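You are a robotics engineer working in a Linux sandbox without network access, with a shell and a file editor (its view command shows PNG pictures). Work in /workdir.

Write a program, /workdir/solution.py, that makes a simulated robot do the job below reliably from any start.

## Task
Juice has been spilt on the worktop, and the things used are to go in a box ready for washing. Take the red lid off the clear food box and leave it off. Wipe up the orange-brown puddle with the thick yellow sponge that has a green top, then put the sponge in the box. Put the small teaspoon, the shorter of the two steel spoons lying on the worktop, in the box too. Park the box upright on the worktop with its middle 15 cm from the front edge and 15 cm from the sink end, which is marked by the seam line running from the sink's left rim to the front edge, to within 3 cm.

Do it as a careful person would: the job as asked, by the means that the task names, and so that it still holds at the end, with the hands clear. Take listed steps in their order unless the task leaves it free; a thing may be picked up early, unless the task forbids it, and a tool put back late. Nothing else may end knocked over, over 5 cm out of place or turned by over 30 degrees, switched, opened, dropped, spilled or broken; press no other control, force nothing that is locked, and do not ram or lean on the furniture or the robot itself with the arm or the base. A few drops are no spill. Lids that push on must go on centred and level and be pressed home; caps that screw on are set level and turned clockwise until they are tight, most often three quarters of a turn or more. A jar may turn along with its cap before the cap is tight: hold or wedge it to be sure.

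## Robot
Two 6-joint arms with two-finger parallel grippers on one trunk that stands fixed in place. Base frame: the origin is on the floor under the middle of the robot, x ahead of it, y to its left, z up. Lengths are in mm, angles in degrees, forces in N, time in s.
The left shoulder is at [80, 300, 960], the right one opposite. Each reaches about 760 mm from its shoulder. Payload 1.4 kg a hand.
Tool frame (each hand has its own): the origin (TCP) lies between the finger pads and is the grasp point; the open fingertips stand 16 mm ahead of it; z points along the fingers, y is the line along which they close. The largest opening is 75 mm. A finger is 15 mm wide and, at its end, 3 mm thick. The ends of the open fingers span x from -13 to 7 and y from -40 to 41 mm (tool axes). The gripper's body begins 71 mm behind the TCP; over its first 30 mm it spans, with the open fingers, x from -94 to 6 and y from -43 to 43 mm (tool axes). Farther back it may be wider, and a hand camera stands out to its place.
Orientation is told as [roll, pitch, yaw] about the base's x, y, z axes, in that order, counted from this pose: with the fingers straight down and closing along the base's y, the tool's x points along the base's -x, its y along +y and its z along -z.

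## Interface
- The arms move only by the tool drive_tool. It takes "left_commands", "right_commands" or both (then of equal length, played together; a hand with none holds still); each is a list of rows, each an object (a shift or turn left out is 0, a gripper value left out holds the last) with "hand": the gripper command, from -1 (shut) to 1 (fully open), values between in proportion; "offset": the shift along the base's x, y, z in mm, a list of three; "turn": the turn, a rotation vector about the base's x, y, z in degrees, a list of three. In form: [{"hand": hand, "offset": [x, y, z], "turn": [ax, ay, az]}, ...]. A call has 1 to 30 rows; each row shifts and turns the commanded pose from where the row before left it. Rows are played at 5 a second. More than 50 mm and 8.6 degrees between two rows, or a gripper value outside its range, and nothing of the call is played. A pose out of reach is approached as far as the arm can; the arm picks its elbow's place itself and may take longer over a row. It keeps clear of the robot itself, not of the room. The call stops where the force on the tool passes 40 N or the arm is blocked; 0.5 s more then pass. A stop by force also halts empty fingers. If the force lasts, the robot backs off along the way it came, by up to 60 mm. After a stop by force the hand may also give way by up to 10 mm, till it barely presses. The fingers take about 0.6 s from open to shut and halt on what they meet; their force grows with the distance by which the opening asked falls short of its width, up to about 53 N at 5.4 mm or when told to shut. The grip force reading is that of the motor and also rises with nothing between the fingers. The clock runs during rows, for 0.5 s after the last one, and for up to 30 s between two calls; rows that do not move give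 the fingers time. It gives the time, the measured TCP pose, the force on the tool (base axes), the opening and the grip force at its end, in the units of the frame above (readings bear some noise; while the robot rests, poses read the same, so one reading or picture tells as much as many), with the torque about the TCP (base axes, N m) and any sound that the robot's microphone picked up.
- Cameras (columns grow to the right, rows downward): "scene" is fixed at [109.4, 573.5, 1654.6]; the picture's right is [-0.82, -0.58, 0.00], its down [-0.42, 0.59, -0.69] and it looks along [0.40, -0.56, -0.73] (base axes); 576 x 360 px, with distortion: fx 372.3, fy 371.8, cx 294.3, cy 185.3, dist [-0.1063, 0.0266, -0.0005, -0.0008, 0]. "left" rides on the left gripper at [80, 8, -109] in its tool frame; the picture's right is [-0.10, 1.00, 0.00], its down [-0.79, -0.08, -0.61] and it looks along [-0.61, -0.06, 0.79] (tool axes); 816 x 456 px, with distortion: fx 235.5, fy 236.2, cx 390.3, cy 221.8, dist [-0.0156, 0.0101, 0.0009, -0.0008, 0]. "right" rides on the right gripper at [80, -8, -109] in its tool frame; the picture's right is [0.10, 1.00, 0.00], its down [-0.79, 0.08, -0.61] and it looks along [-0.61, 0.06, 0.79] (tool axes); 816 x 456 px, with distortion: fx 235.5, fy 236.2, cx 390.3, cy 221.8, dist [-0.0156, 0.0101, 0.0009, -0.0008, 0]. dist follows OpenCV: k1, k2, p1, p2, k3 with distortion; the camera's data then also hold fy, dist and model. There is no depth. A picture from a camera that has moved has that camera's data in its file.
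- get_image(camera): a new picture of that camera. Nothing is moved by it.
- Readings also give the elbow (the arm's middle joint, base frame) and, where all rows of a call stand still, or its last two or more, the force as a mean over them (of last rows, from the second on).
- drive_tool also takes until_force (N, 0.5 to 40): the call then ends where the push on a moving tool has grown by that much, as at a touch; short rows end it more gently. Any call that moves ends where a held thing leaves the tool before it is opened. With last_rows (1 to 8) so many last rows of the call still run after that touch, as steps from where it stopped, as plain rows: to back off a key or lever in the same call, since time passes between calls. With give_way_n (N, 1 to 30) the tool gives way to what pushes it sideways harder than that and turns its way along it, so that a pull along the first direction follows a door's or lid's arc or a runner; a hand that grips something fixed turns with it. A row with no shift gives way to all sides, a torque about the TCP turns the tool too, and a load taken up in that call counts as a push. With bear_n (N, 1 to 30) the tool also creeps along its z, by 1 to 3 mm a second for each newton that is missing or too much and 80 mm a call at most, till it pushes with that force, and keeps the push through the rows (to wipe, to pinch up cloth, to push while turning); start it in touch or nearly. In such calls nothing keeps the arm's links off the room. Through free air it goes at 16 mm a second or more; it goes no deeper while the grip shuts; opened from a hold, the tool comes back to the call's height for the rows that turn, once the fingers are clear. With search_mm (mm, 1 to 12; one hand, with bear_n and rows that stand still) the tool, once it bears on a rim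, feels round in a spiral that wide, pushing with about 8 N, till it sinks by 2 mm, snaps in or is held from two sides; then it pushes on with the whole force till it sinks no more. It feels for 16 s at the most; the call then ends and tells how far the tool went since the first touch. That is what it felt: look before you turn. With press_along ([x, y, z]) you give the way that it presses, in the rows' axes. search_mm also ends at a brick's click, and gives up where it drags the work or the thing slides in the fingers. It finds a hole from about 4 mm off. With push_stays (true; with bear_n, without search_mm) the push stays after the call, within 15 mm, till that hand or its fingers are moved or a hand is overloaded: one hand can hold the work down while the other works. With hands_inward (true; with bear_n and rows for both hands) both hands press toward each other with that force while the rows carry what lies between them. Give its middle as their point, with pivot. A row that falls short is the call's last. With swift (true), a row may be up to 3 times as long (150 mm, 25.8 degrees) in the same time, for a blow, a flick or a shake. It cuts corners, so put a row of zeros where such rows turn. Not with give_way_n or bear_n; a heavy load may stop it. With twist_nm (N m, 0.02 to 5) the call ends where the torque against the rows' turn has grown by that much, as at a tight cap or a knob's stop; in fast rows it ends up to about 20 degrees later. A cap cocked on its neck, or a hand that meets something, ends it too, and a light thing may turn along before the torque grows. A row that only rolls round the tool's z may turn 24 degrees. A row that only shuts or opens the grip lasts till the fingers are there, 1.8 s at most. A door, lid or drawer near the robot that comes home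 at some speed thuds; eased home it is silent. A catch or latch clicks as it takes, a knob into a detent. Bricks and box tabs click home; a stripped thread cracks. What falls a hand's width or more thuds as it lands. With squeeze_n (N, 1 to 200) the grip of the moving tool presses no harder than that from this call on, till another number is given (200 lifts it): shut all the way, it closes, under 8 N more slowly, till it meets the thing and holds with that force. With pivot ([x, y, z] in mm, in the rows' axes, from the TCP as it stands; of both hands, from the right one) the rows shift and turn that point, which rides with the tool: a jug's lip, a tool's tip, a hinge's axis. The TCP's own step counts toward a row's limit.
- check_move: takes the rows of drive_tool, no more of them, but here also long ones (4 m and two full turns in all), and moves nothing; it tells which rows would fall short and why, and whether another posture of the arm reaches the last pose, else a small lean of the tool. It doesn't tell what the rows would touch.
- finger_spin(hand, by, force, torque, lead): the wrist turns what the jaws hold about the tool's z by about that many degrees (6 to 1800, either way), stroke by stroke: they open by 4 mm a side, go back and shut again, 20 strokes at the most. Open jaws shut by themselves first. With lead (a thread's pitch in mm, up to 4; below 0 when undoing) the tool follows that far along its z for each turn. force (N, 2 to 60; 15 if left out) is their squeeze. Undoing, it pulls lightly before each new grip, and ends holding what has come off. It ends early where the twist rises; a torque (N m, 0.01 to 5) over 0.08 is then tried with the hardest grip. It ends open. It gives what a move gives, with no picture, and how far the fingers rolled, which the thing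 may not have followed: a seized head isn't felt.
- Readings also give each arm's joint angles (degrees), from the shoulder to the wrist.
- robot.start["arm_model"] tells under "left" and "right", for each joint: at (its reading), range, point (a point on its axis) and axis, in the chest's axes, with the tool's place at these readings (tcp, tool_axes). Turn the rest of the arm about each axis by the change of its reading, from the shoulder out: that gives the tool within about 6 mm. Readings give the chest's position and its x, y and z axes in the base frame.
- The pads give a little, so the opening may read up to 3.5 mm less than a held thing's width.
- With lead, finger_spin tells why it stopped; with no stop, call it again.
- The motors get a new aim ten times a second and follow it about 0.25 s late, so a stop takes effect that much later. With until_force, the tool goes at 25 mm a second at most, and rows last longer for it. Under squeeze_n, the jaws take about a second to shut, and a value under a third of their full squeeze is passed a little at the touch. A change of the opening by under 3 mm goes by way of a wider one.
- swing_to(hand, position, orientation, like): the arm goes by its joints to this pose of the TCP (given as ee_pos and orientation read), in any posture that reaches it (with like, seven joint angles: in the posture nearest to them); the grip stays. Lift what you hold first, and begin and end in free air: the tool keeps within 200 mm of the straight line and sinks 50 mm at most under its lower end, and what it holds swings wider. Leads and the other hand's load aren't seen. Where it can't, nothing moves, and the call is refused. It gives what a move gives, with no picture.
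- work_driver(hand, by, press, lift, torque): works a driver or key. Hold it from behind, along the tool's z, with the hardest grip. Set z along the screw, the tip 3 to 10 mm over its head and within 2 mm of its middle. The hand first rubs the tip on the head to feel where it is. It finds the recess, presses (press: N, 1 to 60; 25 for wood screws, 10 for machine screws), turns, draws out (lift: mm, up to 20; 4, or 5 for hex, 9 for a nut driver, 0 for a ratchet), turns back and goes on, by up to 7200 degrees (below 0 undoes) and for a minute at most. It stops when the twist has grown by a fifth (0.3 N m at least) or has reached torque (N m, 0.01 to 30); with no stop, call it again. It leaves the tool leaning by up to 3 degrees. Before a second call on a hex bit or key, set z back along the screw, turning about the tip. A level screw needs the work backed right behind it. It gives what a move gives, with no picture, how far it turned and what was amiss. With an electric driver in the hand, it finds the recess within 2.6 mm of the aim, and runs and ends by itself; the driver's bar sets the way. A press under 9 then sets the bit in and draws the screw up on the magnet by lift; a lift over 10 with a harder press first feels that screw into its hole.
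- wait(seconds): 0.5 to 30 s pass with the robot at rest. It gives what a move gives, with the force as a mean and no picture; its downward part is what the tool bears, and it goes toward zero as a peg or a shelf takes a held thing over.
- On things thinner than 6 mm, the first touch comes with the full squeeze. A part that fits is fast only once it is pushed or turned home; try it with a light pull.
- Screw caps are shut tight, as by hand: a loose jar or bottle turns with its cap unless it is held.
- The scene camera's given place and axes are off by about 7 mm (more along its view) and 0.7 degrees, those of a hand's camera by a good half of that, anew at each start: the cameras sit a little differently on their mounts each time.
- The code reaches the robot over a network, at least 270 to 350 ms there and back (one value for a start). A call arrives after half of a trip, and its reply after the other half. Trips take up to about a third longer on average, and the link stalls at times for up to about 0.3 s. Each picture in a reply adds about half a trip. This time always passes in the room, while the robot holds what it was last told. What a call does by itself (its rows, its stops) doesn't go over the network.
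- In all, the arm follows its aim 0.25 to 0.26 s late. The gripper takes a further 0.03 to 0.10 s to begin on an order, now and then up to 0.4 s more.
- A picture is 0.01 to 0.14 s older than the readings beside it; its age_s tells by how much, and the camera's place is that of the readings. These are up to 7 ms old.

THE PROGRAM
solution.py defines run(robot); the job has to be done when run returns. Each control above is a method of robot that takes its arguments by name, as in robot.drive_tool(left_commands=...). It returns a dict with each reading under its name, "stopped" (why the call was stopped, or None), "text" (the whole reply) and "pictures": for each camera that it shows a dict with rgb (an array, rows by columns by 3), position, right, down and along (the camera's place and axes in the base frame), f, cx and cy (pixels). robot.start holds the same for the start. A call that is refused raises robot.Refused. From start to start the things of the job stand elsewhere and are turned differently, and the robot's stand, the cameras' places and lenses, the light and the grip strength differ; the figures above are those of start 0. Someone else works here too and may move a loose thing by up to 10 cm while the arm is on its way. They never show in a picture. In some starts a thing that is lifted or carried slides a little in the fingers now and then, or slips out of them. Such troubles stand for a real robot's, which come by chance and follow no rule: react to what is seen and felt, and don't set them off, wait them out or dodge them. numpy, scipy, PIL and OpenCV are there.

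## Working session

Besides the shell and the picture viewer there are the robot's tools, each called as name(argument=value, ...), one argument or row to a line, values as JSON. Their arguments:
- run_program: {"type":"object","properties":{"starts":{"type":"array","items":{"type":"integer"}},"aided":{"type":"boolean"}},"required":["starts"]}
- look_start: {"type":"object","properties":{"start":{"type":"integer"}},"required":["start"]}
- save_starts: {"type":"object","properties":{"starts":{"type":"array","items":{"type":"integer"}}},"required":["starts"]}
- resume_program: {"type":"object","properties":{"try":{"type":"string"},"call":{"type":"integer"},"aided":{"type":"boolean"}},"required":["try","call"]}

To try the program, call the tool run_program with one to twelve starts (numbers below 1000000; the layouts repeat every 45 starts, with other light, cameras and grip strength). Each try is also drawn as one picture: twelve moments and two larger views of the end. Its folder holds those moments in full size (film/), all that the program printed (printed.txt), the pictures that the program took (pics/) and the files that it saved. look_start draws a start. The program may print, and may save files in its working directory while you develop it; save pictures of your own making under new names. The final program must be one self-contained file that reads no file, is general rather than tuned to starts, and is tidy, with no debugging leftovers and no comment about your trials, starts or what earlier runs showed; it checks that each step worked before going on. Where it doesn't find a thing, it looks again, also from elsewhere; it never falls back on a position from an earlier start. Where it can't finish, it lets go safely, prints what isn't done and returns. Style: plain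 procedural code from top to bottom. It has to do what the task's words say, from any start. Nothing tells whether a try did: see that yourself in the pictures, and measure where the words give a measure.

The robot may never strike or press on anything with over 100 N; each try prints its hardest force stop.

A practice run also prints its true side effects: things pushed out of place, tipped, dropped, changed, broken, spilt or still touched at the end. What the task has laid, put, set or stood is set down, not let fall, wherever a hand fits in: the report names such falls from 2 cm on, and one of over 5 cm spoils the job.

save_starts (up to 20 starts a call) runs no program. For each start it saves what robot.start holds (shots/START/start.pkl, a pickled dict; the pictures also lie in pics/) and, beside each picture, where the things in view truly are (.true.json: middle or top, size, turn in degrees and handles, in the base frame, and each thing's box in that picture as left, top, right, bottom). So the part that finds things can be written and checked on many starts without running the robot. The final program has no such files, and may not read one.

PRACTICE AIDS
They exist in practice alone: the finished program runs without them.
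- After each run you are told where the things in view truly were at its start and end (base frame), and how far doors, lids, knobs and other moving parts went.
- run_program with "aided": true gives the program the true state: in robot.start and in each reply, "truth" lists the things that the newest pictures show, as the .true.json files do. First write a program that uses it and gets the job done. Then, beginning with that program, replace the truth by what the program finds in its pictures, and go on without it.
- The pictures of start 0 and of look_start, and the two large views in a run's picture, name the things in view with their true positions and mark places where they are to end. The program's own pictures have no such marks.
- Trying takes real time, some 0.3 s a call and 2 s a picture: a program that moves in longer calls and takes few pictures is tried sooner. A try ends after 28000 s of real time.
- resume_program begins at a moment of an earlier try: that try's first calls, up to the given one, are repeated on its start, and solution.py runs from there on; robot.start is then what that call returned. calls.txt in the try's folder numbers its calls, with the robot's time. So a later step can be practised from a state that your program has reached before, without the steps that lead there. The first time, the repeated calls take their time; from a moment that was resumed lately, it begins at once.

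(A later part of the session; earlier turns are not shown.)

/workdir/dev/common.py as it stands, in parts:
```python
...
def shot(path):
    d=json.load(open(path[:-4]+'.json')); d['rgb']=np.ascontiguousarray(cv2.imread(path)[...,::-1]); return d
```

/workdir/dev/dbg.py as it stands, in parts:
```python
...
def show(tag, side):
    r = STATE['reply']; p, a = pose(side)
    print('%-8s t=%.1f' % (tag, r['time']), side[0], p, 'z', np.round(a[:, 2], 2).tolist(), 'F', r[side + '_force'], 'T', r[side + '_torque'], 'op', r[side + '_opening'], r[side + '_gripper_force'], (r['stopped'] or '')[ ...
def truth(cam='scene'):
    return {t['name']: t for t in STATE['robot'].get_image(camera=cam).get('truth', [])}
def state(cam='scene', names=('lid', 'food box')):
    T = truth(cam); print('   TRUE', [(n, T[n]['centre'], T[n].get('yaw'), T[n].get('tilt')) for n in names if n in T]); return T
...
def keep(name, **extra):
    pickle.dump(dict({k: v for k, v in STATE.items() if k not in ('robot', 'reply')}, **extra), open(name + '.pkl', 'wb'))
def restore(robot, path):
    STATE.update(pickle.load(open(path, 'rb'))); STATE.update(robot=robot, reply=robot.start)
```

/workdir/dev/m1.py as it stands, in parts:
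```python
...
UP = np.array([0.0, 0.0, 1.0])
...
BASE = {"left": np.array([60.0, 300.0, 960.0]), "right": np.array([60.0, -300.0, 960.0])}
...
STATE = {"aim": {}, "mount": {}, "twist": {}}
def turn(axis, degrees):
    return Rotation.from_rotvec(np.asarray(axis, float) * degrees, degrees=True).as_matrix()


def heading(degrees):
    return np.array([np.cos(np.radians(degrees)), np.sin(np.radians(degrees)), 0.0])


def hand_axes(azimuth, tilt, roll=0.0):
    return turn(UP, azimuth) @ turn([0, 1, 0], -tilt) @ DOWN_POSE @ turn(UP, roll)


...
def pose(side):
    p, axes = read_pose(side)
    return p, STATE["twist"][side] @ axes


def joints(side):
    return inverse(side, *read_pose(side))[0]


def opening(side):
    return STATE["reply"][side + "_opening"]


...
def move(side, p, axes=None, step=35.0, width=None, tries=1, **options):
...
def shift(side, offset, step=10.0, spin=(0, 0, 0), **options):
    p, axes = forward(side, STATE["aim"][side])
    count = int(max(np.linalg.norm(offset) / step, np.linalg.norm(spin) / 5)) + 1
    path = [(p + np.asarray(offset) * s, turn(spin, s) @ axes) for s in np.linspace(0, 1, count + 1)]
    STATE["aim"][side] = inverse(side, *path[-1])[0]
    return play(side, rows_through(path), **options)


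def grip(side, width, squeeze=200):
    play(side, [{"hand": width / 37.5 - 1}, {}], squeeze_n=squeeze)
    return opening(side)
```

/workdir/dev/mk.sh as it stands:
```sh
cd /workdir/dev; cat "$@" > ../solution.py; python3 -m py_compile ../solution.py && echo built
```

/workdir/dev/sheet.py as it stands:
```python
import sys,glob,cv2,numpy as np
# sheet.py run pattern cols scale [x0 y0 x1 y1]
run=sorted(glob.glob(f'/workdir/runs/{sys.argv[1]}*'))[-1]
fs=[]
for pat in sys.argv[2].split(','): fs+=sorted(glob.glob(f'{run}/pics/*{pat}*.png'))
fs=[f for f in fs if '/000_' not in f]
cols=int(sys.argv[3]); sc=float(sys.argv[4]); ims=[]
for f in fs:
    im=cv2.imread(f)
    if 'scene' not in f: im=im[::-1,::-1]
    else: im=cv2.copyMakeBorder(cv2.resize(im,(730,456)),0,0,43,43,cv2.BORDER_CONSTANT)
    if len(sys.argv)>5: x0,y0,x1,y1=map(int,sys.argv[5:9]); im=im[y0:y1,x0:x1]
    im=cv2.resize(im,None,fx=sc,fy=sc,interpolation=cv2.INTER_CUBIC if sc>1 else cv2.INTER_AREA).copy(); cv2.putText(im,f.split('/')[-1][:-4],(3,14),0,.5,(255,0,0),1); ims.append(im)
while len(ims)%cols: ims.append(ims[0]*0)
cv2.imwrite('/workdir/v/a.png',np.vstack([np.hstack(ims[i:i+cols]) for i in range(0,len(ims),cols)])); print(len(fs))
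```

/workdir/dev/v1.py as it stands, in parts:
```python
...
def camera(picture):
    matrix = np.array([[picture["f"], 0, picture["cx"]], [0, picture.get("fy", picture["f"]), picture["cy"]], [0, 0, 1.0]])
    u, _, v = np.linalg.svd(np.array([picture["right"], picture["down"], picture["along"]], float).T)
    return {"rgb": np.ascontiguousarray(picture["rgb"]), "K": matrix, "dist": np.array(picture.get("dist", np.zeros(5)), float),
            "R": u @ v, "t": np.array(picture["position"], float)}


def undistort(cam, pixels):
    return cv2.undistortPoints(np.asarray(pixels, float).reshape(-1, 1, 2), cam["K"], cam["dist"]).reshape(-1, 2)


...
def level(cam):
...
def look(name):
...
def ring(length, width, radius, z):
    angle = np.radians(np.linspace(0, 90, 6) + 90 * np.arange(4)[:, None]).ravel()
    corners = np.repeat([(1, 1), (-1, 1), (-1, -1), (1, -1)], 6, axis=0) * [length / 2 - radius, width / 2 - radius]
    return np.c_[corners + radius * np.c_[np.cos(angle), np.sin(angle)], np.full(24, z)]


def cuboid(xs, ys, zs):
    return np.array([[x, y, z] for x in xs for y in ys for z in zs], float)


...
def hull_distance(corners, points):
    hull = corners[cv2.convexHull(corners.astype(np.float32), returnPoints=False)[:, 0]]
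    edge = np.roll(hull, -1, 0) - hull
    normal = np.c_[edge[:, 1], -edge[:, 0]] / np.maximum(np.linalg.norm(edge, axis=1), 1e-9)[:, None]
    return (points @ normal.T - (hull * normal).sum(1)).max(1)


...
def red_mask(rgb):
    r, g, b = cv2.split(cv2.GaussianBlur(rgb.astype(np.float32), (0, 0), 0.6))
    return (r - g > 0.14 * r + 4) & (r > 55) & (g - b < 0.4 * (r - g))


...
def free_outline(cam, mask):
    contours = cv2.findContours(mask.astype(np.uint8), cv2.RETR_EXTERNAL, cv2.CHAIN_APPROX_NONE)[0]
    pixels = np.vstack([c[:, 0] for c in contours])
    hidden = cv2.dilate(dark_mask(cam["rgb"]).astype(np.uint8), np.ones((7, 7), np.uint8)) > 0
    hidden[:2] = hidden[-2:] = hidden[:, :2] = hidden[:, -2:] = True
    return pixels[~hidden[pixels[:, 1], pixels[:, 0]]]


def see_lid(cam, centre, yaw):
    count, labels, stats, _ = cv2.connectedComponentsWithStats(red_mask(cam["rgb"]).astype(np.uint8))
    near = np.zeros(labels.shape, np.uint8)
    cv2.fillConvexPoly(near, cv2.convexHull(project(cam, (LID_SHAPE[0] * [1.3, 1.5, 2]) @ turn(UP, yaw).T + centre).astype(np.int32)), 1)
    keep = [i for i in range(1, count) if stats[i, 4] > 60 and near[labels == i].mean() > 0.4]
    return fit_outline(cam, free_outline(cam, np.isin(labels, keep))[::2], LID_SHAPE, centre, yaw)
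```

resume_program(
  try="runs/018_start0",
  call=48,
  aided=true,
)

```text
start 0: the program ran to its end; ended at 75 s after 26 calls; force stops 0; side effects: food box is still touched; food box/cap is still touched; sponge was laid on the spill, not wiped over it; picture: runs/020_start0/film.png
truly, at the start (base frame, mm): food box middle [620.0, 50.0, 930.0], turned 0.0 degrees; sponge middle [670.0, -160.0, 916.0]; teaspoon middle [616.0, 291.0, 907.0], turned 78.0 degrees; worktop top [760.0, 520.0, 900.0], turned -90.0 degrees; scouring pad middle [530.0, 400.0, 905.0]; top kitchen drawer middle [622.0, 85.0, 777.0], slid to 0.0 (shut 0.0, open 475.0); lid middle [620.0, 50.0, 959.0], turned 0.0 degrees; mug middle [510.0, 684.0, 954.0], turned -90.0 degrees
truly, at the end (base frame, mm): food box middle [497.0, 58.0, 983.0], turned 6.0 degrees; sponge middle [670.0, -160.0, 916.0]; teaspoon middle [616.0, 291.0, 907.0], turned 78.0 degrees; worktop top [760.0, 520.0, 900.0], turned -90.0 degrees; lid middle [500.0, 52.0, 1011.0], turned 6.0 degrees; top kitchen drawer middle [622.0, 85.0, 777.0], slid to 0.0 (shut 0.0, open 475.0); scouring pad middle [530.0, 400.0, 905.0]; second kitchen drawer middle [622.0, 85.0, 634.0], slid to 0.0 (shut 0.0, open 475.0); dish brush middle [875.0, 0.0, 920.0], turned 82.0 degrees
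truly, parts that move: top kitchen drawer slides from 0 (shut) to 475 (open) mm: 0 at the start, 0 to 0 on the way, 0 at the end; second kitchen drawer slides from 0 (shut) to 475 (open) mm: 0 at the start, 0 to 0 on the way, 0 at the end
5.0, 935.0], 3.0, 6)]
up       t=60.8 l [449.9 105.8 983.7] z [0.43, -0.88, -0.21] F [6.4, 1.0, -6.6] T [-0.03, -0.17, -0.23] op 16.0 53.6  []
         t=60.8 r [442.7  47.6 929.3] z [0.99, 0.11, -0.03] F [-7.4, -4.6, 1.4] T [0.25, -0.13, 0.36] op 73.8 15.4  []
   TRUE [('lid', [501.0, 54.0, 966.0], 3.0, 7), ('food box', [500.0, 57.0, 937.0], 3.0, 7)]
up       t=63.1 l [451.1 106.6 989.7] z [0.43, -0.87, -0.23] F [5.5, 2.4, -8.6] T [0.04, -0.17, -0.22] op 16.0 53.6  []
         t=63.1 r [443.7  49.1 933.4] z [0.99, 0.12, -0.01] F [-7.5, -4.2, 1.4] T [0.18, -0.13, 0.34] op 73.8 14.5  []
   TRUE [('lid', [503.0, 55.0, 970.0], 4.0, 8), ('food box', [501.0, 59.0, 942.0], 4.0, 8)]
up       t=64.9 l [452.  107.3 995. ] z [0.44, -0.87, -0.24] F [6.4, 1.2, -7.0] T [0.14, -0.19, -0.22] op 16.0 52.9  []
         t=64.9 r [444.5  50.3 937.3] z [0.99, 0.12, -0.0] F [-6.9, -3.7, 0.7] T [0.22, -0.19, 0.35] op 73.7 14.8  []
   TRUE [('lid', [504.0, 57.0, 974.0], 5.0, 9), ('food box', [502.0, 61.0, 946.0], 5.0, 9)]
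up       t=67.8 l [ 451.7  104.  1016.6] z [0.44, -0.87, -0.21] F [5.5, -0.7, -5.2] T [0.15, -0.24, 0.18] op 15.9 52.3  []
         t=67.8 r [443.6  49.5 929.3] z [0.99, 0.13, -0.04] F [-4.4, -0.2, 1.7] T [0.15, -0.08, 0.08] op 60.6 0.2  []
   TRUE [('lid', [504.0, 53.0, 998.0], 6.0, 10), ('food box', [503.0, 58.0, 969.0], 6.0, 10)]
up       t=69.8 l [ 449.3  103.2 1026.6] z [0.43, -0.88, -0.21] F [0.0, -0.4, -0.7] T [0.09, 0.02, 0.03] op 15.7 53.0 stopped in row 2 (right hand): the held thing left the tool; the comma []
         t=69.8 r [442.8  50.2 923.7] z [0.99, 0.13, -0.05] F [-0.8, -0.6, -1.3] T [0.06, -0.07, 0.05] op 33.1 0.0 stopped in row 2 (right hand): the held thing left the tool; the comma []
   TRUE [('lid', [502.0, 51.0, 1008.0], 6.0, 10), ('food box', [500.0, 56.0, 980.0], 6.0, 10)]
up       t=72.1 l [ 450.9  104.7 1027.5] z [0.43, -0.87, -0.22] F [1.6, -0.1, -4.5] T [0.05, -0.08, 0.02] op 15.6 53.1  []
         t=72.1 r [442.7  43.8 919.3] z [0.99, 0.1, -0.07] F [-1.9, -0.9, -0.7] T [-0.05, 0.02, -0.05] op 0.0 40.7  []
   TRUE [('lid', [504.0, 54.0, 1006.0], 7.0, 11), ('food box', [502.0, 60.0, 978.0], 7.0, 11)]
up       t=74.0 l [ 448.3  103.6 1032.9] z [0.42, -0.88, -0.23] F [1.0, -0.2, -4.3] T [0.13, -0.02, 0.06] op 15.6 52.5  []
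         t=74.0 r [442.8  44.9 919.4] z [0.99, 0.11, -0.07] F [-0.3, 0.2, -0.3] T [-0.06, 0.07, -0.05] op 0.0 41.0  []
   TRUE [('lid', [500.0, 52.0, 1011.0], 6.0, 12), ('food box', [497.0, 58.0, 982.0], 6.0, 12)]
```

```bash
cd /workdir/dev; python3 sheet.py 020 right 3 1.5 250 100 600 380; head -11 ../runs/020_start0/printed.txt
```

```text
5
grip     t=52.5 r [440.4  43.3 923.9] z [0.99, 0.09, -0.05] F [-8.4, -4.0, 2.5] T [0.09, -0.05, 0.25] op 74.9 15.1  []
up       t=53.8 l [447.3 102.9 973.7] z [0.4, -0.9, -0.17] F [5.2, 1.5, -3.1] T [-0.28, -0.16, -0.27] op 16.1 53.1  []
         t=53.8 r [441.1  43.7 924. ] z [0.99, 0.1, -0.05] F [-8.1, -4.9, 2.7] T [0.2, -0.13, 0.29] op 74.6 13.6  []
   TRUE [('lid', [498.0, 50.0, 962.0], 3.0, 4), ('food box', [498.0, 52.0, 933.0], 2.0, 4)]
up       t=56.1 l [448.  104.  976.6] z [0.41, -0.89, -0.18] F [5.7, 2.1, -4.5] T [-0.18, -0.2, -0.28] op 16.0 53.3  []
         t=56.1 r [441.6  44.8 924.9] z [0.99, 0.11, -0.04] F [-7.9, -4.7, 1.6] T [0.33, -0.14, 0.31] op 74.2 14.6  []
   TRUE [('lid', [499.0, 51.0, 963.0], 3.0, 5), ('food box', [499.0, 54.0, 934.0], 3.0, 5)]
up       t=58.5 l [449.1 104.9 979.8] z [0.42, -0.89, -0.2] F [6.4, 1.0, -5.2] T [-0.09, -0.16, -0.33] op 16.0 53.3  []
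         t=58.5 r [442.   46.  926.7] z [0.99, 0.11, -0.04] F [-6.7, -5.2, 0.5] T [0.23, -0.13, 0.52] op 74.0 13.3  []
   TRUE [('lid', [500.0, 52.0, 964.0], 3.0, 6), ('food box', [500.0, 55.0, 935.0], 3.0, 6)]
up       t=60.8 l [449.9 105.8 983.7] z [0.43, -0.88, -0.21] F [6.4, 1.0, -6.6] T [-0.03, -0.17, -0.23] op 16.0 53.6  []
```

View /workdir/v/a.png

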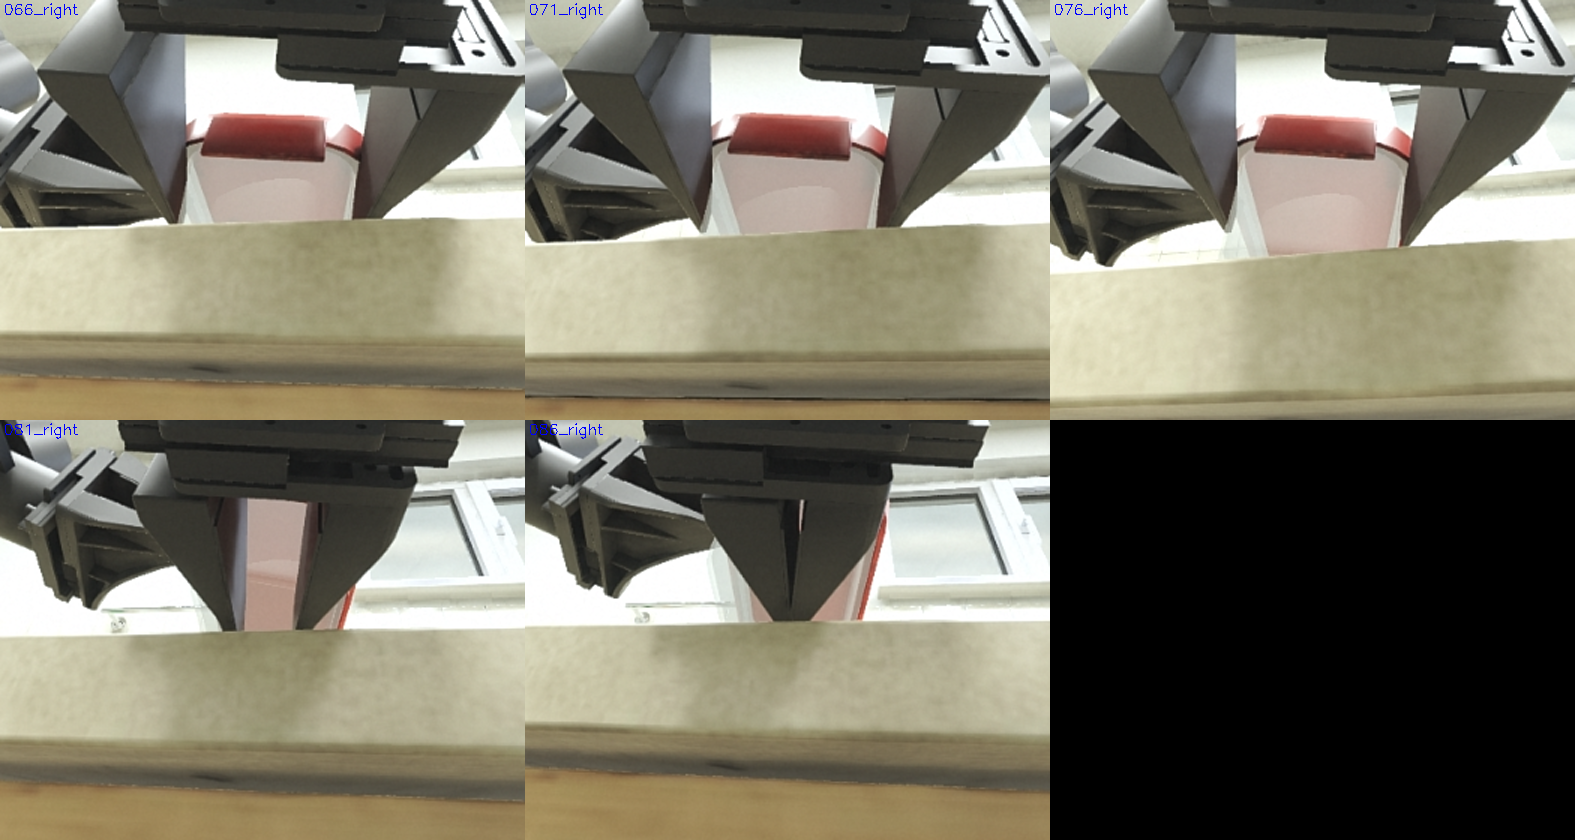

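```bash
cd /workdir/dev; cat > e.py <<'E'


def run(robot):
    restore(robot,'/workdir/runs/018_start0/s6.pkl')
    def rec(tag):
        T=truth(); b=T['food box']; p=pose('right')[0]
        print(tag,'op',opening('right'),STATE['reply']['right_gripper_force'],'tcp',p,'box',b['centre'],b['yaw'],b['tilt'],'dx %.1f'%(b['centre'][0]-p[0]),'A',pose('left')[0])
    rec('0')
    for name,dz in (('down',-22),('up',30),('up',14),('down',-44)):
        shift('right',[0,0,dz]); rec(name); shift('right',[4,0,0]); rec('in');
    shift('right',[0,0,12])
    grip('right',0,5); rec('grip')
    for i in range(16):
        shift('right',-heading(3)*3.5); STATE['reply']=robot.wait(seconds=0.6); rec('out')
E
sh mk.sh m1.py v1.py dbg.py e.py
```

```text
built
```

resume_program(
  try="runs/018_start0",
  call=41,
  aided=true,
)

```text
start 0: the program ran to its end; ended at 115 s after 68 calls; force stops 0; side effects: food box is still touched; food box/cap is still touched; sponge was laid on the spill, not wiped over it; picture: runs/021_start0/film.png
truly, at the start (base frame, mm): food box middle [620.0, 50.0, 930.0], turned 0.0 degrees; sponge middle [670.0, -160.0, 916.0]; teaspoon middle [616.0, 291.0, 907.0], turned 78.0 degrees; worktop top [760.0, 520.0, 900.0], turned -90.0 degrees; scouring pad middle [530.0, 400.0, 905.0]; top kitchen drawer middle [622.0, 85.0, 777.0], slid to 0.0 (shut 0.0, open 475.0); lid middle [620.0, 50.0, 959.0], turned 0.0 degrees; mug middle [510.0, 684.0, 954.0], turned -90.0 degrees
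truly, at the end (base frame, mm): food box middle [512.0, 54.0, 936.0], turned 7.0 degrees; sponge middle [670.0, -160.0, 916.0]; teaspoon middle [616.0, 291.0, 907.0], turned 78.0 degrees; worktop top [760.0, 520.0, 900.0], turned -90.0 degrees; lid middle [511.0, 52.0, 965.0], turned 7.0 degrees; top kitchen drawer middle [622.0, 85.0, 777.0], slid to 0.0 (shut 0.0, open 475.0); scouring pad middle [530.0, 400.0, 905.0]; second kitchen drawer middle [622.0, 85.0, 634.0], slid to 0.0 (shut 0.0, open 475.0); dish brush middle [875.0, 0.0, 920.0], turned 82.0 degrees
truly, parts that move: top kitchen drawer slides from 0 (shut) to 475 (open) mm: 0 at the start, 0 to 0 on the way, 0 at the end; second kitchen drawer slides from 0 (shut) to 475 (open) mm: 0 at the start, 0 to 0 on the way, 0 at the end
 40.6 920.9] box [486.0, 45.0, 932.0] 1.0 3 dx 58.0 A [437.3  98.6 970.6]
in op 75.0 0.2 tcp [430.7  41.1 920.5] box [488.0, 45.0, 932.0] 1.0 3 dx 57.3 A [438.7  98.8 970.8]
up op 75.0 0.0 tcp [431.7  38.9 918.8] box [489.0, 46.0, 932.0] 2.0 3 dx 57.3 A [439.1  98.8 971. ]
in op 75.0 0.3 tcp [432.4  39.  918.4] box [489.0, 46.0, 932.0] 2.0 3 dx 56.6 A [439.2  98.9 971.1]
up op 75.0 0.1 tcp [431.8  37.6 920.6] box [489.0, 45.0, 932.0] 2.0 3 dx 57.2 A [439.3  98.8 971.2]
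in op 75.0 0.1 tcp [433.3  38.  920.3] box [490.0, 46.0, 932.0] 2.0 3 dx 56.7 A [440.   98.7 971.2]
down op 75.0 0.0 tcp [439.8  42.9 915.2] box [496.0, 49.0, 933.0] 3.0 3 dx 56.2 A [444.7 100.6 971.9]
in op 75.0 0.3 tcp [441.2  43.6 914.8] box [497.0, 49.0, 933.0] 3.0 3 dx 55.8 A [445.5 101.1 972. ]
grip op 72.4 3.7 tcp [441.1  42.5 909.9] box [499.0, 50.0, 933.0] 3.0 4 dx 57.9 A [446.8 101.1 972.7]
out op 72.5 3.8 tcp [440.9  42.3 910. ] box [499.0, 50.0, 933.0] 3.0 4 dx 58.1 A [446.8 101.  972.8]
out op 50.8 3.5 tcp [435.8  42.2 904.1] box [503.0, 51.0, 934.0] 4.0 4 dx 67.2 A [450.  101.4 973.6]
out op 29.9 1.4 tcp [431.5  41.8 902.4] box [509.0, 53.0, 935.0] 6.0 5 dx 77.5 A [453.3 101.8 974.3]
out op 0.0 21.0 tcp [431.3  38.8 902.1] box [514.0, 55.0, 936.0] 7.0 6 dx 82.7 A [458.3 103.5 975.3]
out op 0.0 21.2 tcp [430.   39.5 902.3] box [514.0, 55.0, 936.0] 7.0 6 dx 84.0 A [458.2 103.5 975.4]
out op 0.0 21.7 tcp [428.2  39.  902. ] box [514.0, 55.0, 936.0] 7.0 6 dx 85.8 A [458.1 103.5 975.5]
out op 0.0 21.5 tcp [424.6  38.5 902.3] box [513.0, 55.0, 936.0] 7.0 6 dx 88.4 A [458.  103.4 975.6]
out op 0.0 21.4 tcp [421.   38.4 902. ] box [513.0, 55.0, 936.0] 7.0 6 dx 92.0 A [457.9 103.4 975.6]
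out op 0.0 21.2 tcp [417.6  39.  902.2] box [513.0, 55.0, 936.0] 7.0 6 dx 95.4 A [457.7 103.5 975.9]
out op 0.0 21.6 tcp [413.7  38.2 902.1] box [513.0, 55.0, 936.0] 7.0 6 dx 99.3 A [457.6 103.5 976. ]
out op 0.0 21.1 tcp [411.4  38.8 902.3] box [513.0, 55.0, 936.0] 7.0 6 dx 101.6 A [457.5 103.5 976. ]
out op 0.0 21.3 tcp [407.3  38.2 902.4] box [513.0, 55.0, 936.0] 7.0 6 dx 105.7 A [457.5 103.4 976.1]
out op 0.0 20.9 tcp [402.4  37.9 902.2] box [513.0, 55.0, 936.0] 7.0 6 dx 110.6 A [457.4 103.4 976.1]
out op 0.0 21.5 tcp [400.4  37.8 902.3] box [513.0, 55.0, 936.0] 7.0 6 dx 112.6 A [457.3 103.4 976.2]
out op 0.0 21.3 tcp [396.1  37.7 902.2] box [513.0, 55.0, 936.0] 7.0 6 dx 116.9 A [457.2 103.3 976.2]
out op 0.0 21.8 tcp [392.5  37.1 902. ] box [512.0, 54.0, 936.0] 7.0 6 dx 119.5 A [457.2 103.3 976.2]
```

```bash
cd /workdir/runs; for r in 005_start0 006_start0 007_start0 008_start0 009_start0 010_start0 011_start4 012_start5; do echo == $r; grep -c . $r/printed.txt; grep TRUE $r/printed.txt | cut -c1-140 | uniq | tail -12; done
```

```text
== 005_start0
46
== 006_start0
27
   TRUE [('lid', [627.0, 49.0, 959.0], 0.0, 0), ('food box', [627.0, 49.0, 930.0], 0.0, 0)]
== 007_start0
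13
   TRUE [('lid', [627.0, 49.0, 959.0], 0.0, 0), ('food box', [627.0, 49.0, 930.0], 0.0, 0)]
   TRUE [('lid', [628.0, 50.0, 960.0], 0.0, 1), ('food box', [628.0, 50.0, 931.0], 0.0, 1)]
   TRUE [('lid', [627.0, 50.0, 961.0], 0.0, 1), ('food box', [627.0, 50.0, 932.0], 0.0, 1)]
   TRUE [('lid', [627.0, 51.0, 962.0], 0.0, 2), ('food box', [626.0, 51.0, 933.0], 0.0, 2)]
   TRUE [('lid', [628.0, 52.0, 964.0], -1.0, 4), ('food box', [626.0, 52.0, 935.0], -1.0, 4)]
== 008_start0
36
== 009_start0
17
   TRUE [('lid', [635.0, 49.0, 959.0], 0.0, 0), ('food box', [635.0, 49.0, 930.0], 0.0, 0)]
   TRUE [('lid', [638.0, 49.0, 961.0], 0.0, 2), ('food box', [637.0, 50.0, 932.0], 0.0, 1)]
   TRUE [('lid', [638.0, 49.0, 963.0], 0.0, 3), ('food box', [637.0, 50.0, 934.0], 0.0, 3)]
   TRUE [('lid', [638.0, 49.0, 972.0], 0.0, 5), ('food box', [636.0, 51.0, 943.0], 0.0, 5)]
   TRUE [('lid', [638.0, 49.0, 992.0], 0.0, 6), ('food box', [636.0, 51.0, 963.0], 0.0, 6)]
   TRUE [('lid', [638.0, 51.0, 999.0], 1.0, 8), ('food box', [635.0, 54.0, 970.0], 1.0, 8)]
   TRUE [('lid', [638.0, 56.0, 1008.0], 1.0, 10), ('food box', [634.0, 59.0, 979.0], 1.0, 10)]
== 010_start0
25
   TRUE [('lid', [639.0, 49.0, 959.0], 1.0, 0), ('food box', [639.0, 49.0, 930.0], 1.0, 0)]
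   TRUE [('lid', [647.0, 48.0, 959.0], 1.0, 0), ('food box', [647.0, 48.0, 930.0], 1.0, 0)]
   TRUE [('lid', [660.0, 43.0, 959.0], 1.0, 0), ('food box', [660.0, 43.0, 930.0], 1.0, 0)]
   TRUE [('lid', [725.0, 5.0, 959.0], 9.0, 0), ('food box', [725.0, 5.0, 930.0], 9.0, 0)]
   TRUE [('lid', [726.0, 5.0, 959.0], 9.0, 0), ('food box', [726.0, 5.0, 930.0], 9.0, 0)]
== 011_start4
14
== 012_start5
20
```

```bash
cd /workdir/dev; cat > e.py <<'E'


def run(robot):
    restore(robot,'/workdir/runs/014_start0/s.pkl')
    for s in BASE: STATE['aim'][s]=joints(s)
    lid=np.array([614.,45,965]); yaw=0
    at=lambda c,y:c+turn(UP,y)@[-10,49,0]
    A=hand_axes(-75,60,-90)
    move('left',at(lid,yaw)-A[:,2]*50+UP*10,A,width=40,tries=2)
    c=look('left'); lid,yaw,s=see_lid(c,lid,yaw); print(lid,yaw,s)
    # lower fingertip 5 mm under the skirt, 12 mm lower
    low=lambda A,w: A[:,2]*15-np.sign(A[2,1])*A[:,1]*w/2
    tip=lid+turn(UP,yaw)@[-10,44,-20]
    move('left',tip-low(A,40)+[0,15,0],A,tries=2,step=10); show('a','left')
    move('left',tip-low(A,40),A,tries=2,step=6); show('b','left'); state(); look('left')
    for i in range(6):
        shift('left',[0,0,7]); show('up','left'); state()
    look('left')
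E
sh mk.sh m1.py v1.py dbg.py e.py
```

```text
built
```

resume_program(
  try="runs/014_start0",
  call=7,
  aided=true,
)

```text
start 0: the program ran to its end; ended at 31 s after 22 calls; force stops 0; side effects: sponge was laid on the spill, not wiped over it; picture: runs/022_start0/film.png
truly, at the start (base frame, mm): food box middle [620.0, 50.0, 930.0], turned 0.0 degrees; sponge middle [670.0, -160.0, 916.0]; teaspoon middle [616.0, 291.0, 907.0], turned 78.0 degrees; worktop top [760.0, 520.0, 900.0], turned -90.0 degrees; scouring pad middle [530.0, 400.0, 905.0]; top kitchen drawer middle [622.0, 85.0, 777.0], slid to 0.0 (shut 0.0, open 475.0); lid middle [620.0, 50.0, 959.0], turned 0.0 degrees; mug middle [510.0, 684.0, 954.0], turned -90.0 degrees
truly, at the end (base frame, mm): food box middle [620.0, 40.0, 930.0], turned 3.0 degrees; sponge middle [670.0, -160.0, 916.0]; teaspoon middle [616.0, 291.0, 907.0], turned 78.0 degrees; worktop top [760.0, 520.0, 900.0], turned -90.0 degrees; lid middle [620.0, 40.0, 959.0], turned 3.0 degrees; top kitchen drawer middle [622.0, 85.0, 777.0], slid to 0.0 (shut 0.0, open 475.0); dish brush middle [875.0, 0.0, 920.0], turned 82.0 degrees; scouring pad middle [530.0, 400.0, 905.0]; second kitchen drawer middle [622.0, 85.0, 634.0], slid to 0.0 (shut 0.0, open 475.0); teacup middle [950.0, 200.0, 931.0], turned 110.0 degrees; steel scourer middle [998.0, 80.0, 917.0], turned -90.0 degrees; plain spoon middle [756.0, 442.0, 905.0], turned -2.0 degrees
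truly, parts that move: top kitchen drawer slides from 0 (shut) to 475 (open) mm: 0 at the start, 0 to 0 on the way, 0 at the end; second kitchen drawer slides from 0 (shut) to 475 (open) mm: 0 at the start, 0 to 0 on the way, 0 at the end
[623.2  47.5 966.5] -0.9618378033080686 0.7981651376146789
a        t=16.7 l [610.8 109.4 969.8] z [0.23, -0.84, -0.5] F [-5.4, 0.4, -0.1] T [0.1, -0.06, 0.08] op 40.0 0.1  []
b        t=19.6 l [615.   94.3 976.6] z [0.24, -0.84, -0.49] F [-0.3, -0.5, -1.6] T [-0.05, 0.1, -0.02] op 40.0 0.1  []
   TRUE [('lid', [621.0, 43.0, 961.0], 0.0, 2), ('food box', [621.0, 44.0, 932.0], 0.0, 2)]
up       t=21.8 l [613.6  94.1 975.4] z [0.24, -0.83, -0.5] F [1.0, -0.9, -1.8] T [-0.02, -0.09, 0.02] op 40.0 0.2  []
   TRUE [('lid', [621.0, 44.0, 959.0], 1.0, 0), ('food box', [621.0, 44.0, 930.0], 1.0, 0)]
up       t=23.4 l [613.7  94.2 975.4] z [0.24, -0.83, -0.5] F [0.4, -0.1, -2.2] T [-0.06, -0.05, -0.03] op 40.0 0.1  []
   TRUE [('lid', [621.0, 44.0, 959.0], 1.0, 0), ('food box', [621.0, 44.0, 930.0], 1.0, 0)]
up       t=25.0 l [612.8  94.7 986.3] z [0.25, -0.84, -0.49] F [0.6, -1.0, -2.2] T [0.03, -0.05, -0.02] op 40.0 0.4  []
   TRUE [('lid', [621.0, 43.0, 959.0], 1.0, 0), ('food box', [621.0, 43.0, 930.0], 1.0, 0)]
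up       t=26.6 l [612.2  94.2 983.2] z [0.24, -0.84, -0.49] F [-0.1, -0.8, -2.3] T [0.0, 0.01, 0.01] op 40.0 0.1  []
   TRUE [('lid', [621.0, 43.0, 959.0], 1.0, 0), ('food box', [621.0, 43.0, 930.0], 1.0, 0)]
up       t=28.2 l [611.   94.3 990.2] z [0.25, -0.84, -0.49] F [0.4, -0.6, -2.7] T [-0.05, -0.02, -0.06] op 40.0 0.4  []
   TRUE [('lid', [620.0, 41.0, 961.0], 1.0, 2), ('food box', [620.0, 42.0, 932.0], 1.0, 2)]
up       t=29.8 l [610.3  94.6 993.2] z [0.25, -0.83, -0.49] F [0.9, -0.1, -2.2] T [0.03, -0.04, -0.01] op 40.0 0.2  []
   TRUE [('lid', [620.0, 40.0, 959.0], 3.0, 0), ('food box', [620.0, 40.0, 930.0], 3.0, 0)]
```

```bash
cd /workdir/dev; python3 sheet.py 022 left 3 1.7 280 140 560 420
```

```text
4
```

View /workdir/v/a.png

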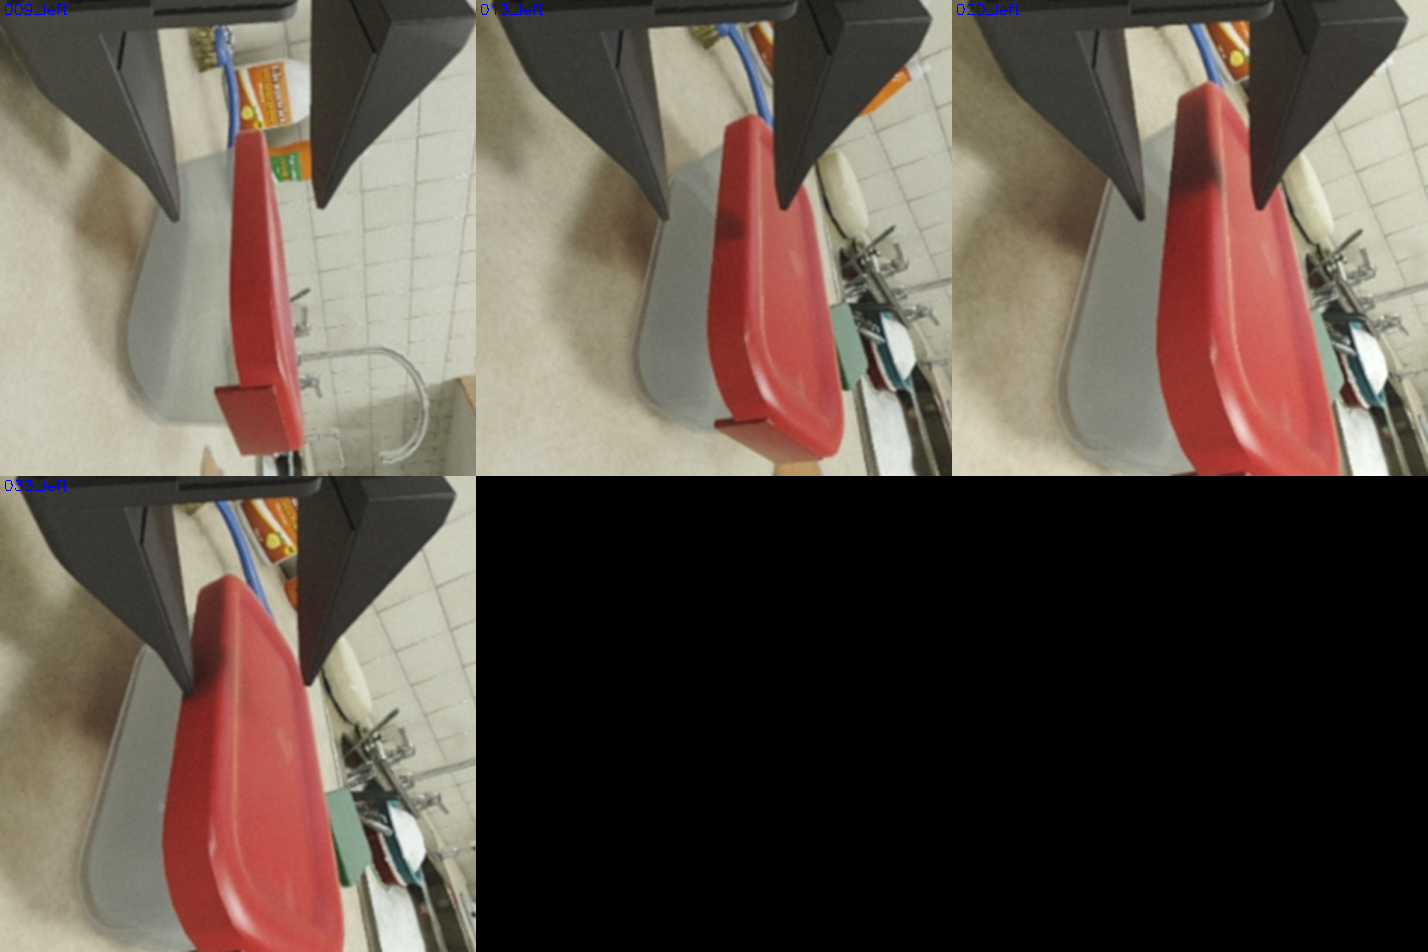

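```bash
cd /workdir/dev; cat > t9.py <<'E'
exec(open('m1.py').read()+open('v1.py').read()); from common import *
import glob
np.set_printoptions(precision=1,suppress=True,linewidth=200)
views=[]
for f,g in (('014_start0/pics/022_right',[549,43,960]),('014_start0/pics/005_left',[620,50,959]),('014_start0/pics/008_left',[620,50,959]),('022_start0/pics/013_left',[620,50,959]),('022_start0/pics/020_left',[620,43,959]),('016_start0/pics/025_right',[525,43,960])):
    c=camera(shot(f'/workdir/runs/{f}.png'))
    E,d=level(c); c['R']=E@c['R']
    l,y,s=see_lid(c,np.array(g,float),0)
    n,lab,st,_=cv2.connectedComponentsWithStats(red_mask(c['rgb']).astype(np.uint8))
    px=free_outline(c,lab==1+st[1:,4].argmax())[::2]
    views.append((c,undistort(c,px),l,y,px))
def shape(s):
    R,z1,i2,z2,i3,tw,tz,tx,tt=s
    return [np.vstack([ring(170,98,R,-8.5),ring(170,98,R,z1),ring(170-2*i2,98-2*i2,R-i2,z2),ring(170-2*i3,98-2*i3,R-i3,8.5)]),cuboid((-tx,-85),(-tw,tw),(tz,tt)),cuboid((85,tx),(-tw,tw),(tz,tt))]
s0=np.array([26,3,1,6.5,4,25,-15,88,4.])
def res(v,split=False):
    S=shape(v[:9]); out=[]
    for k,(c,q,l,y,px) in enumerate(views):
        w=v[9+6*k:15+6*k]; ax=turn([w[4],w[5],0],1)@turn(UP,y+w[3])
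        parts=[(p@ax.T+l+w[:3]-c['t'])@c['R'] for p in S]
        out.append(np.min([hull_distance(p[:,:2]/p[:,2:],q) for p in parts],0)*c['K'][0,0]+0.5-v[-1])
    if split: return out
    return np.concatenate(out+[(v[:9]-s0)*.2,v[9:-1].reshape(-1,6)[:,4:].ravel()*.5])
r=least_squares(res,np.r_[s0,np.zeros(6*len(views)+1)],loss='soft_l1',f_scale=1,max_nfev=60)
r=least_squares(res,r.x,loss='cauchy',f_scale=.7,max_nfev=60)
print(r.x[:9],r.x[-1]); print(r.x[9:-1].reshape(-1,6)); print([round(float(np.mean(np.abs(o))),2) for o in res(r.x,True)])
print([ (v[2]+w[:3]).round(1).tolist() for v,w in zip(views,r.x[9:-1].reshape(-1,6))])
E
python3 t9.py
```

```text
[ 29.6   3.   -1.8   6.7   4.3  26.3 -17.9  83.3   8.4] -1.2349915319840181
[[ 9.  -0.8 -0.2 -0.4  1.3 -1.7]
 [-0.7  0.3 -0.5  1.7 -1.7 -1. ]
 [-4.2  5.8  1.1  1.2 -0.7 -0.3]
 [-0.9 -1.1 -0.7  1.6 -2.3 -0.7]
 [ 0.9 -1.  -0.5  2.1 -2.1 -1. ]
 [ 8.6 -0.9 -0.3 -0.4  1.3 -1.5]]
[0.34, 0.42, 0.5, 0.62, 1.03, 0.34]
[[565.0, 27.7, 961.9], [613.4, 51.4, 957.2], [607.0, 55.9, 960.2], [619.0, 47.2, 957.6], [622.6, 40.9, 960.3], [564.5, 28.1, 960.7]]
```

```bash
cd /workdir/dev; cat > e.py <<'E'


def run(robot):
    restore(robot,'/workdir/runs/014_start0/s.pkl')
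    for s in BASE: STATE['aim'][s]=joints(s)
    # slide forward, let go, pinch again square to the side
    shift('left',[-50,0,0]); grip('left',45); T=state()
    p,A=pose('left'); move('left',p-A[:,2]*30)
    lid=np.array(T['lid']['centre'],float)+[-6,-3,5]; yaw=T['lid']['yaw']
    A=hand_axes(-92,84,-90); at=lambda c,y:c+turn(UP,y)@[-45,51,0]
    move('left',at(lid,yaw)-A[:,2]*30+UP*5,A,tries=2)
    c=look('left'); lid,yaw,s=see_lid(c,lid,yaw); print(lid,yaw,s)
    move('left',at(lid,yaw)-A[:,2]*2,A,step=8,tries=2); show('at','left'); state()
    grip('left',0); show('grip','left'); state(); look('left')
    shift('left',[-5,0,0],spin=[0,0,20]); show('turned','left'); T=state()
    keep('s')
    b=np.array(T['food box']['centre'],float)+[0,-4.5,0]; yaw=T['food box']['yaw']; b[2]=0
    Z=turn(UP,yaw); B=hand_axes(yaw-16,85)
    # left fingertip's inner edge
    at=lambda x,y,z=917: b+Z@[x,y,z]-B[:,2]*[1,1,0]*15-np.sign(B[1,1])*B[:,1]*37.5
    move('right',at(-150,20,980),hand_axes(yaw-16,60))
    move('right',at(-110,25,930),B); state()
    move('right',at(-85,37),B,tries=2); show('b0','right'); look('right'); state()
    for i in range(9):
        shift('right',heading(yaw)*6); T=truth(); q=T['food box']; p,a=pose('right')
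        print('in',turn(UP,-q['yaw'])@(p+a[:,2]*15+np.sign(a[1,1])*a[:,1]*37.5-q['centre']-np.array([0,-4.5,0])),q['centre'],q['yaw'],q['tilt'],'az %.1f'%np.degrees(np.arctan2(a[1,2],a[0,2])),STATE['reply']['right_force'])
        if i%3==2: look('right')
        keep('s%d'%i)
E
sh mk.sh m1.py v1.py dbg.py e.py
```

```text
built
```

resume_program(
  try="runs/014_start0",
  call=18,
  aided=true,
)

```text
start 0: the program ran to its end; ended at 64 s after 43 calls; force stops 0; side effects: food box is still touched; food box/cap is still touched; sponge was laid on the spill, not wiped over it; picture: runs/023_start0/film.png
truly, at the start (base frame, mm): food box middle [620.0, 50.0, 930.0], turned 0.0 degrees; sponge middle [670.0, -160.0, 916.0]; teaspoon middle [616.0, 291.0, 907.0], turned 78.0 degrees; worktop top [760.0, 520.0, 900.0], turned -90.0 degrees; scouring pad middle [530.0, 400.0, 905.0]; top kitchen drawer middle [622.0, 85.0, 777.0], slid to 0.0 (shut 0.0, open 475.0); lid middle [620.0, 50.0, 959.0], turned 0.0 degrees; mug middle [510.0, 684.0, 954.0], turned -90.0 degrees
truly, at the end (base frame, mm): food box middle [511.0, 57.0, 932.0], turned 25.0 degrees; sponge middle [670.0, -160.0, 916.0]; teaspoon middle [616.0, 291.0, 907.0], turned 78.0 degrees; worktop top [760.0, 520.0, 900.0], turned -90.0 degrees; lid middle [511.0, 55.0, 962.0], turned 25.0 degrees; top kitchen drawer middle [622.0, 85.0, 777.0], slid to 0.0 (shut 0.0, open 475.0); scouring pad middle [530.0, 400.0, 905.0]; second kitchen drawer middle [622.0, 85.0, 634.0], slid to 0.0 (shut 0.0, open 475.0); dish brush middle [875.0, 0.0, 920.0], turned 82.0 degrees
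truly, parts that move: top kitchen drawer slides from 0 (shut) to 475 (open) mm: 0 at the start, 0 to 0 on the way, 0 at the end; second kitchen drawer slides from 0 (shut) to 475 (open) mm: 0 at the start, 0 to 0 on the way, 0 at the end
   TRUE [('lid', [501.0, 45.0, 959.0], 4.0, 0), ('food box', [501.0, 45.0, 930.0], 4.0, 0)]
[495.6  43.1 962.6] 3.9168664127843864 0.9306930693069307
at       t=34.0 l [448.6  92.6 963.5] z [-0.03, -0.99, -0.1] F [2.2, 1.1, -1.8] T [0.0, 0.02, 0.0] op 45.2 0.0  []
   TRUE [('lid', [501.0, 42.0, 959.0], 6.0, 0), ('food box', [501.0, 42.0, 930.0], 6.0, 0)]
grip     t=36.1 l [447.7  92.8 966.7] z [-0.04, -0.99, -0.09] F [4.4, 0.8, 0.8] T [-0.15, 0.09, -0.06] op 16.1 52.6  []
   TRUE [('lid', [501.0, 40.0, 960.0], 6.0, 1), ('food box', [501.0, 40.0, 931.0], 6.0, 1)]
turned   t=39.0 l [440.6  90.6 968.6] z [0.3, -0.95, -0.11] F [4.1, 0.2, -2.3] T [-0.15, 0.02, -0.11] op 16.0 53.3  []
   TRUE [('lid', [510.0, 56.0, 961.0], 25.0, 2), ('food box', [510.0, 57.0, 932.0], 25.0, 2)]
   TRUE [('lid', [510.0, 56.0, 961.0], 25.0, 2), ('food box', [510.0, 57.0, 932.0], 25.0, 2)]
b0       t=47.1 r [409.4   9.9 917.2] z [0.98, 0.15, -0.09] F [-1.5, -0.8, 0.8] T [-0.02, 0.0, -0.06] op 75.0 0.0  []
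   TRUE [('lid', [510.0, 56.0, 961.0], 25.0, 2), ('food box', [510.0, 57.0, 932.0], 25.0, 2)]
in [-79.4  36.3 -12. ] [511.0, 57.0, 932.0] 25.0 2 az 9.6 [-2.7, -2.2, 3.2]
in [-72.8  36.9 -11.6] [511.0, 57.0, 932.0] 25.0 2 az 9.6 [-3.3, -2.2, 1.0]
in [-66.6  36.4 -12.6] [511.0, 57.0, 932.0] 25.0 2 az 9.6 [-3.8, -4.2, 3.0]
in [-60.2  36.  -11.7] [511.0, 57.0, 932.0] 25.0 2 az 9.6 [-3.7, -4.0, 1.4]
in [-54.1  36.4 -11.3] [511.0, 57.0, 932.0] 25.0 2 az 9.5 [-2.3, -3.0, 1.2]
in [-48.   36.7 -11.3] [511.0, 56.0, 932.0] 25.0 2 az 9.5 [-2.7, -2.6, 1.4]
in [-42.4  36.7 -11.8] [511.0, 57.0, 932.0] 25.0 2 az 9.5 [-3.6, -2.7, 1.8]
in [-37.   36.6 -11.6] [511.0, 57.0, 932.0] 25.0 2 az 9.5 [-4.2, -2.3, 2.3]
in [-31.4  36.4 -11.9] [511.0, 57.0, 932.0] 25.0 2 az 9.6 [-3.4, -4.4, 1.6]
```

```bash
cd /workdir/dev; python3 sheet.py 023 right,left 3 1.3 220 100 620 400; head -9 ../runs/023_start0/printed.txt; tail -14 ../runs/023_start0/calls.txt
```

```text
6
   TRUE [('lid', [501.0, 45.0, 959.0], 4.0, 0), ('food box', [501.0, 45.0, 930.0], 4.0, 0)]
[495.6  43.1 962.6] 3.9168664127843864 0.9306930693069307
at       t=34.0 l [448.6  92.6 963.5] z [-0.03, -0.99, -0.1] F [2.2, 1.1, -1.8] T [0.0, 0.02, 0.0] op 45.2 0.0  []
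   TRUE [('lid', [501.0, 42.0, 959.0], 6.0, 0), ('food box', [501.0, 42.0, 930.0], 6.0, 0)]
grip     t=36.1 l [447.7  92.8 966.7] z [-0.04, -0.99, -0.09] F [4.4, 0.8, 0.8] T [-0.15, 0.09, -0.06] op 16.1 52.6  []
   TRUE [('lid', [501.0, 40.0, 960.0], 6.0, 1), ('food box', [501.0, 40.0, 931.0], 6.0, 1)]
turned   t=39.0 l [440.6  90.6 968.6] z [0.3, -0.95, -0.11] F [4.1, 0.2, -2.3] T [-0.15, 0.02, -0.11] op 16.0 53.3  []
   TRUE [('lid', [510.0, 56.0, 961.0], 25.0, 2), ('food box', [510.0, 57.0, 932.0], 25.0, 2)]
   TRUE [('lid', [510.0, 56.0, 961.0], 25.0, 2), ('food box', [510.0, 57.0, 932.0], 25.0, 2)]
48 54.5 s drive_tool
49 54.9 s get_image
50 56.1 s drive_tool
51 56.5 s get_image
52 57.7 s drive_tool
53 58.1 s get_image
54 58.6 s get_image
55 59.9 s drive_tool
56 60.4 s get_image
57 61.6 s drive_tool
58 62.0 s get_image
59 63.2 s drive_tool
60 63.6 s get_image
61 64.1 s get_image
```

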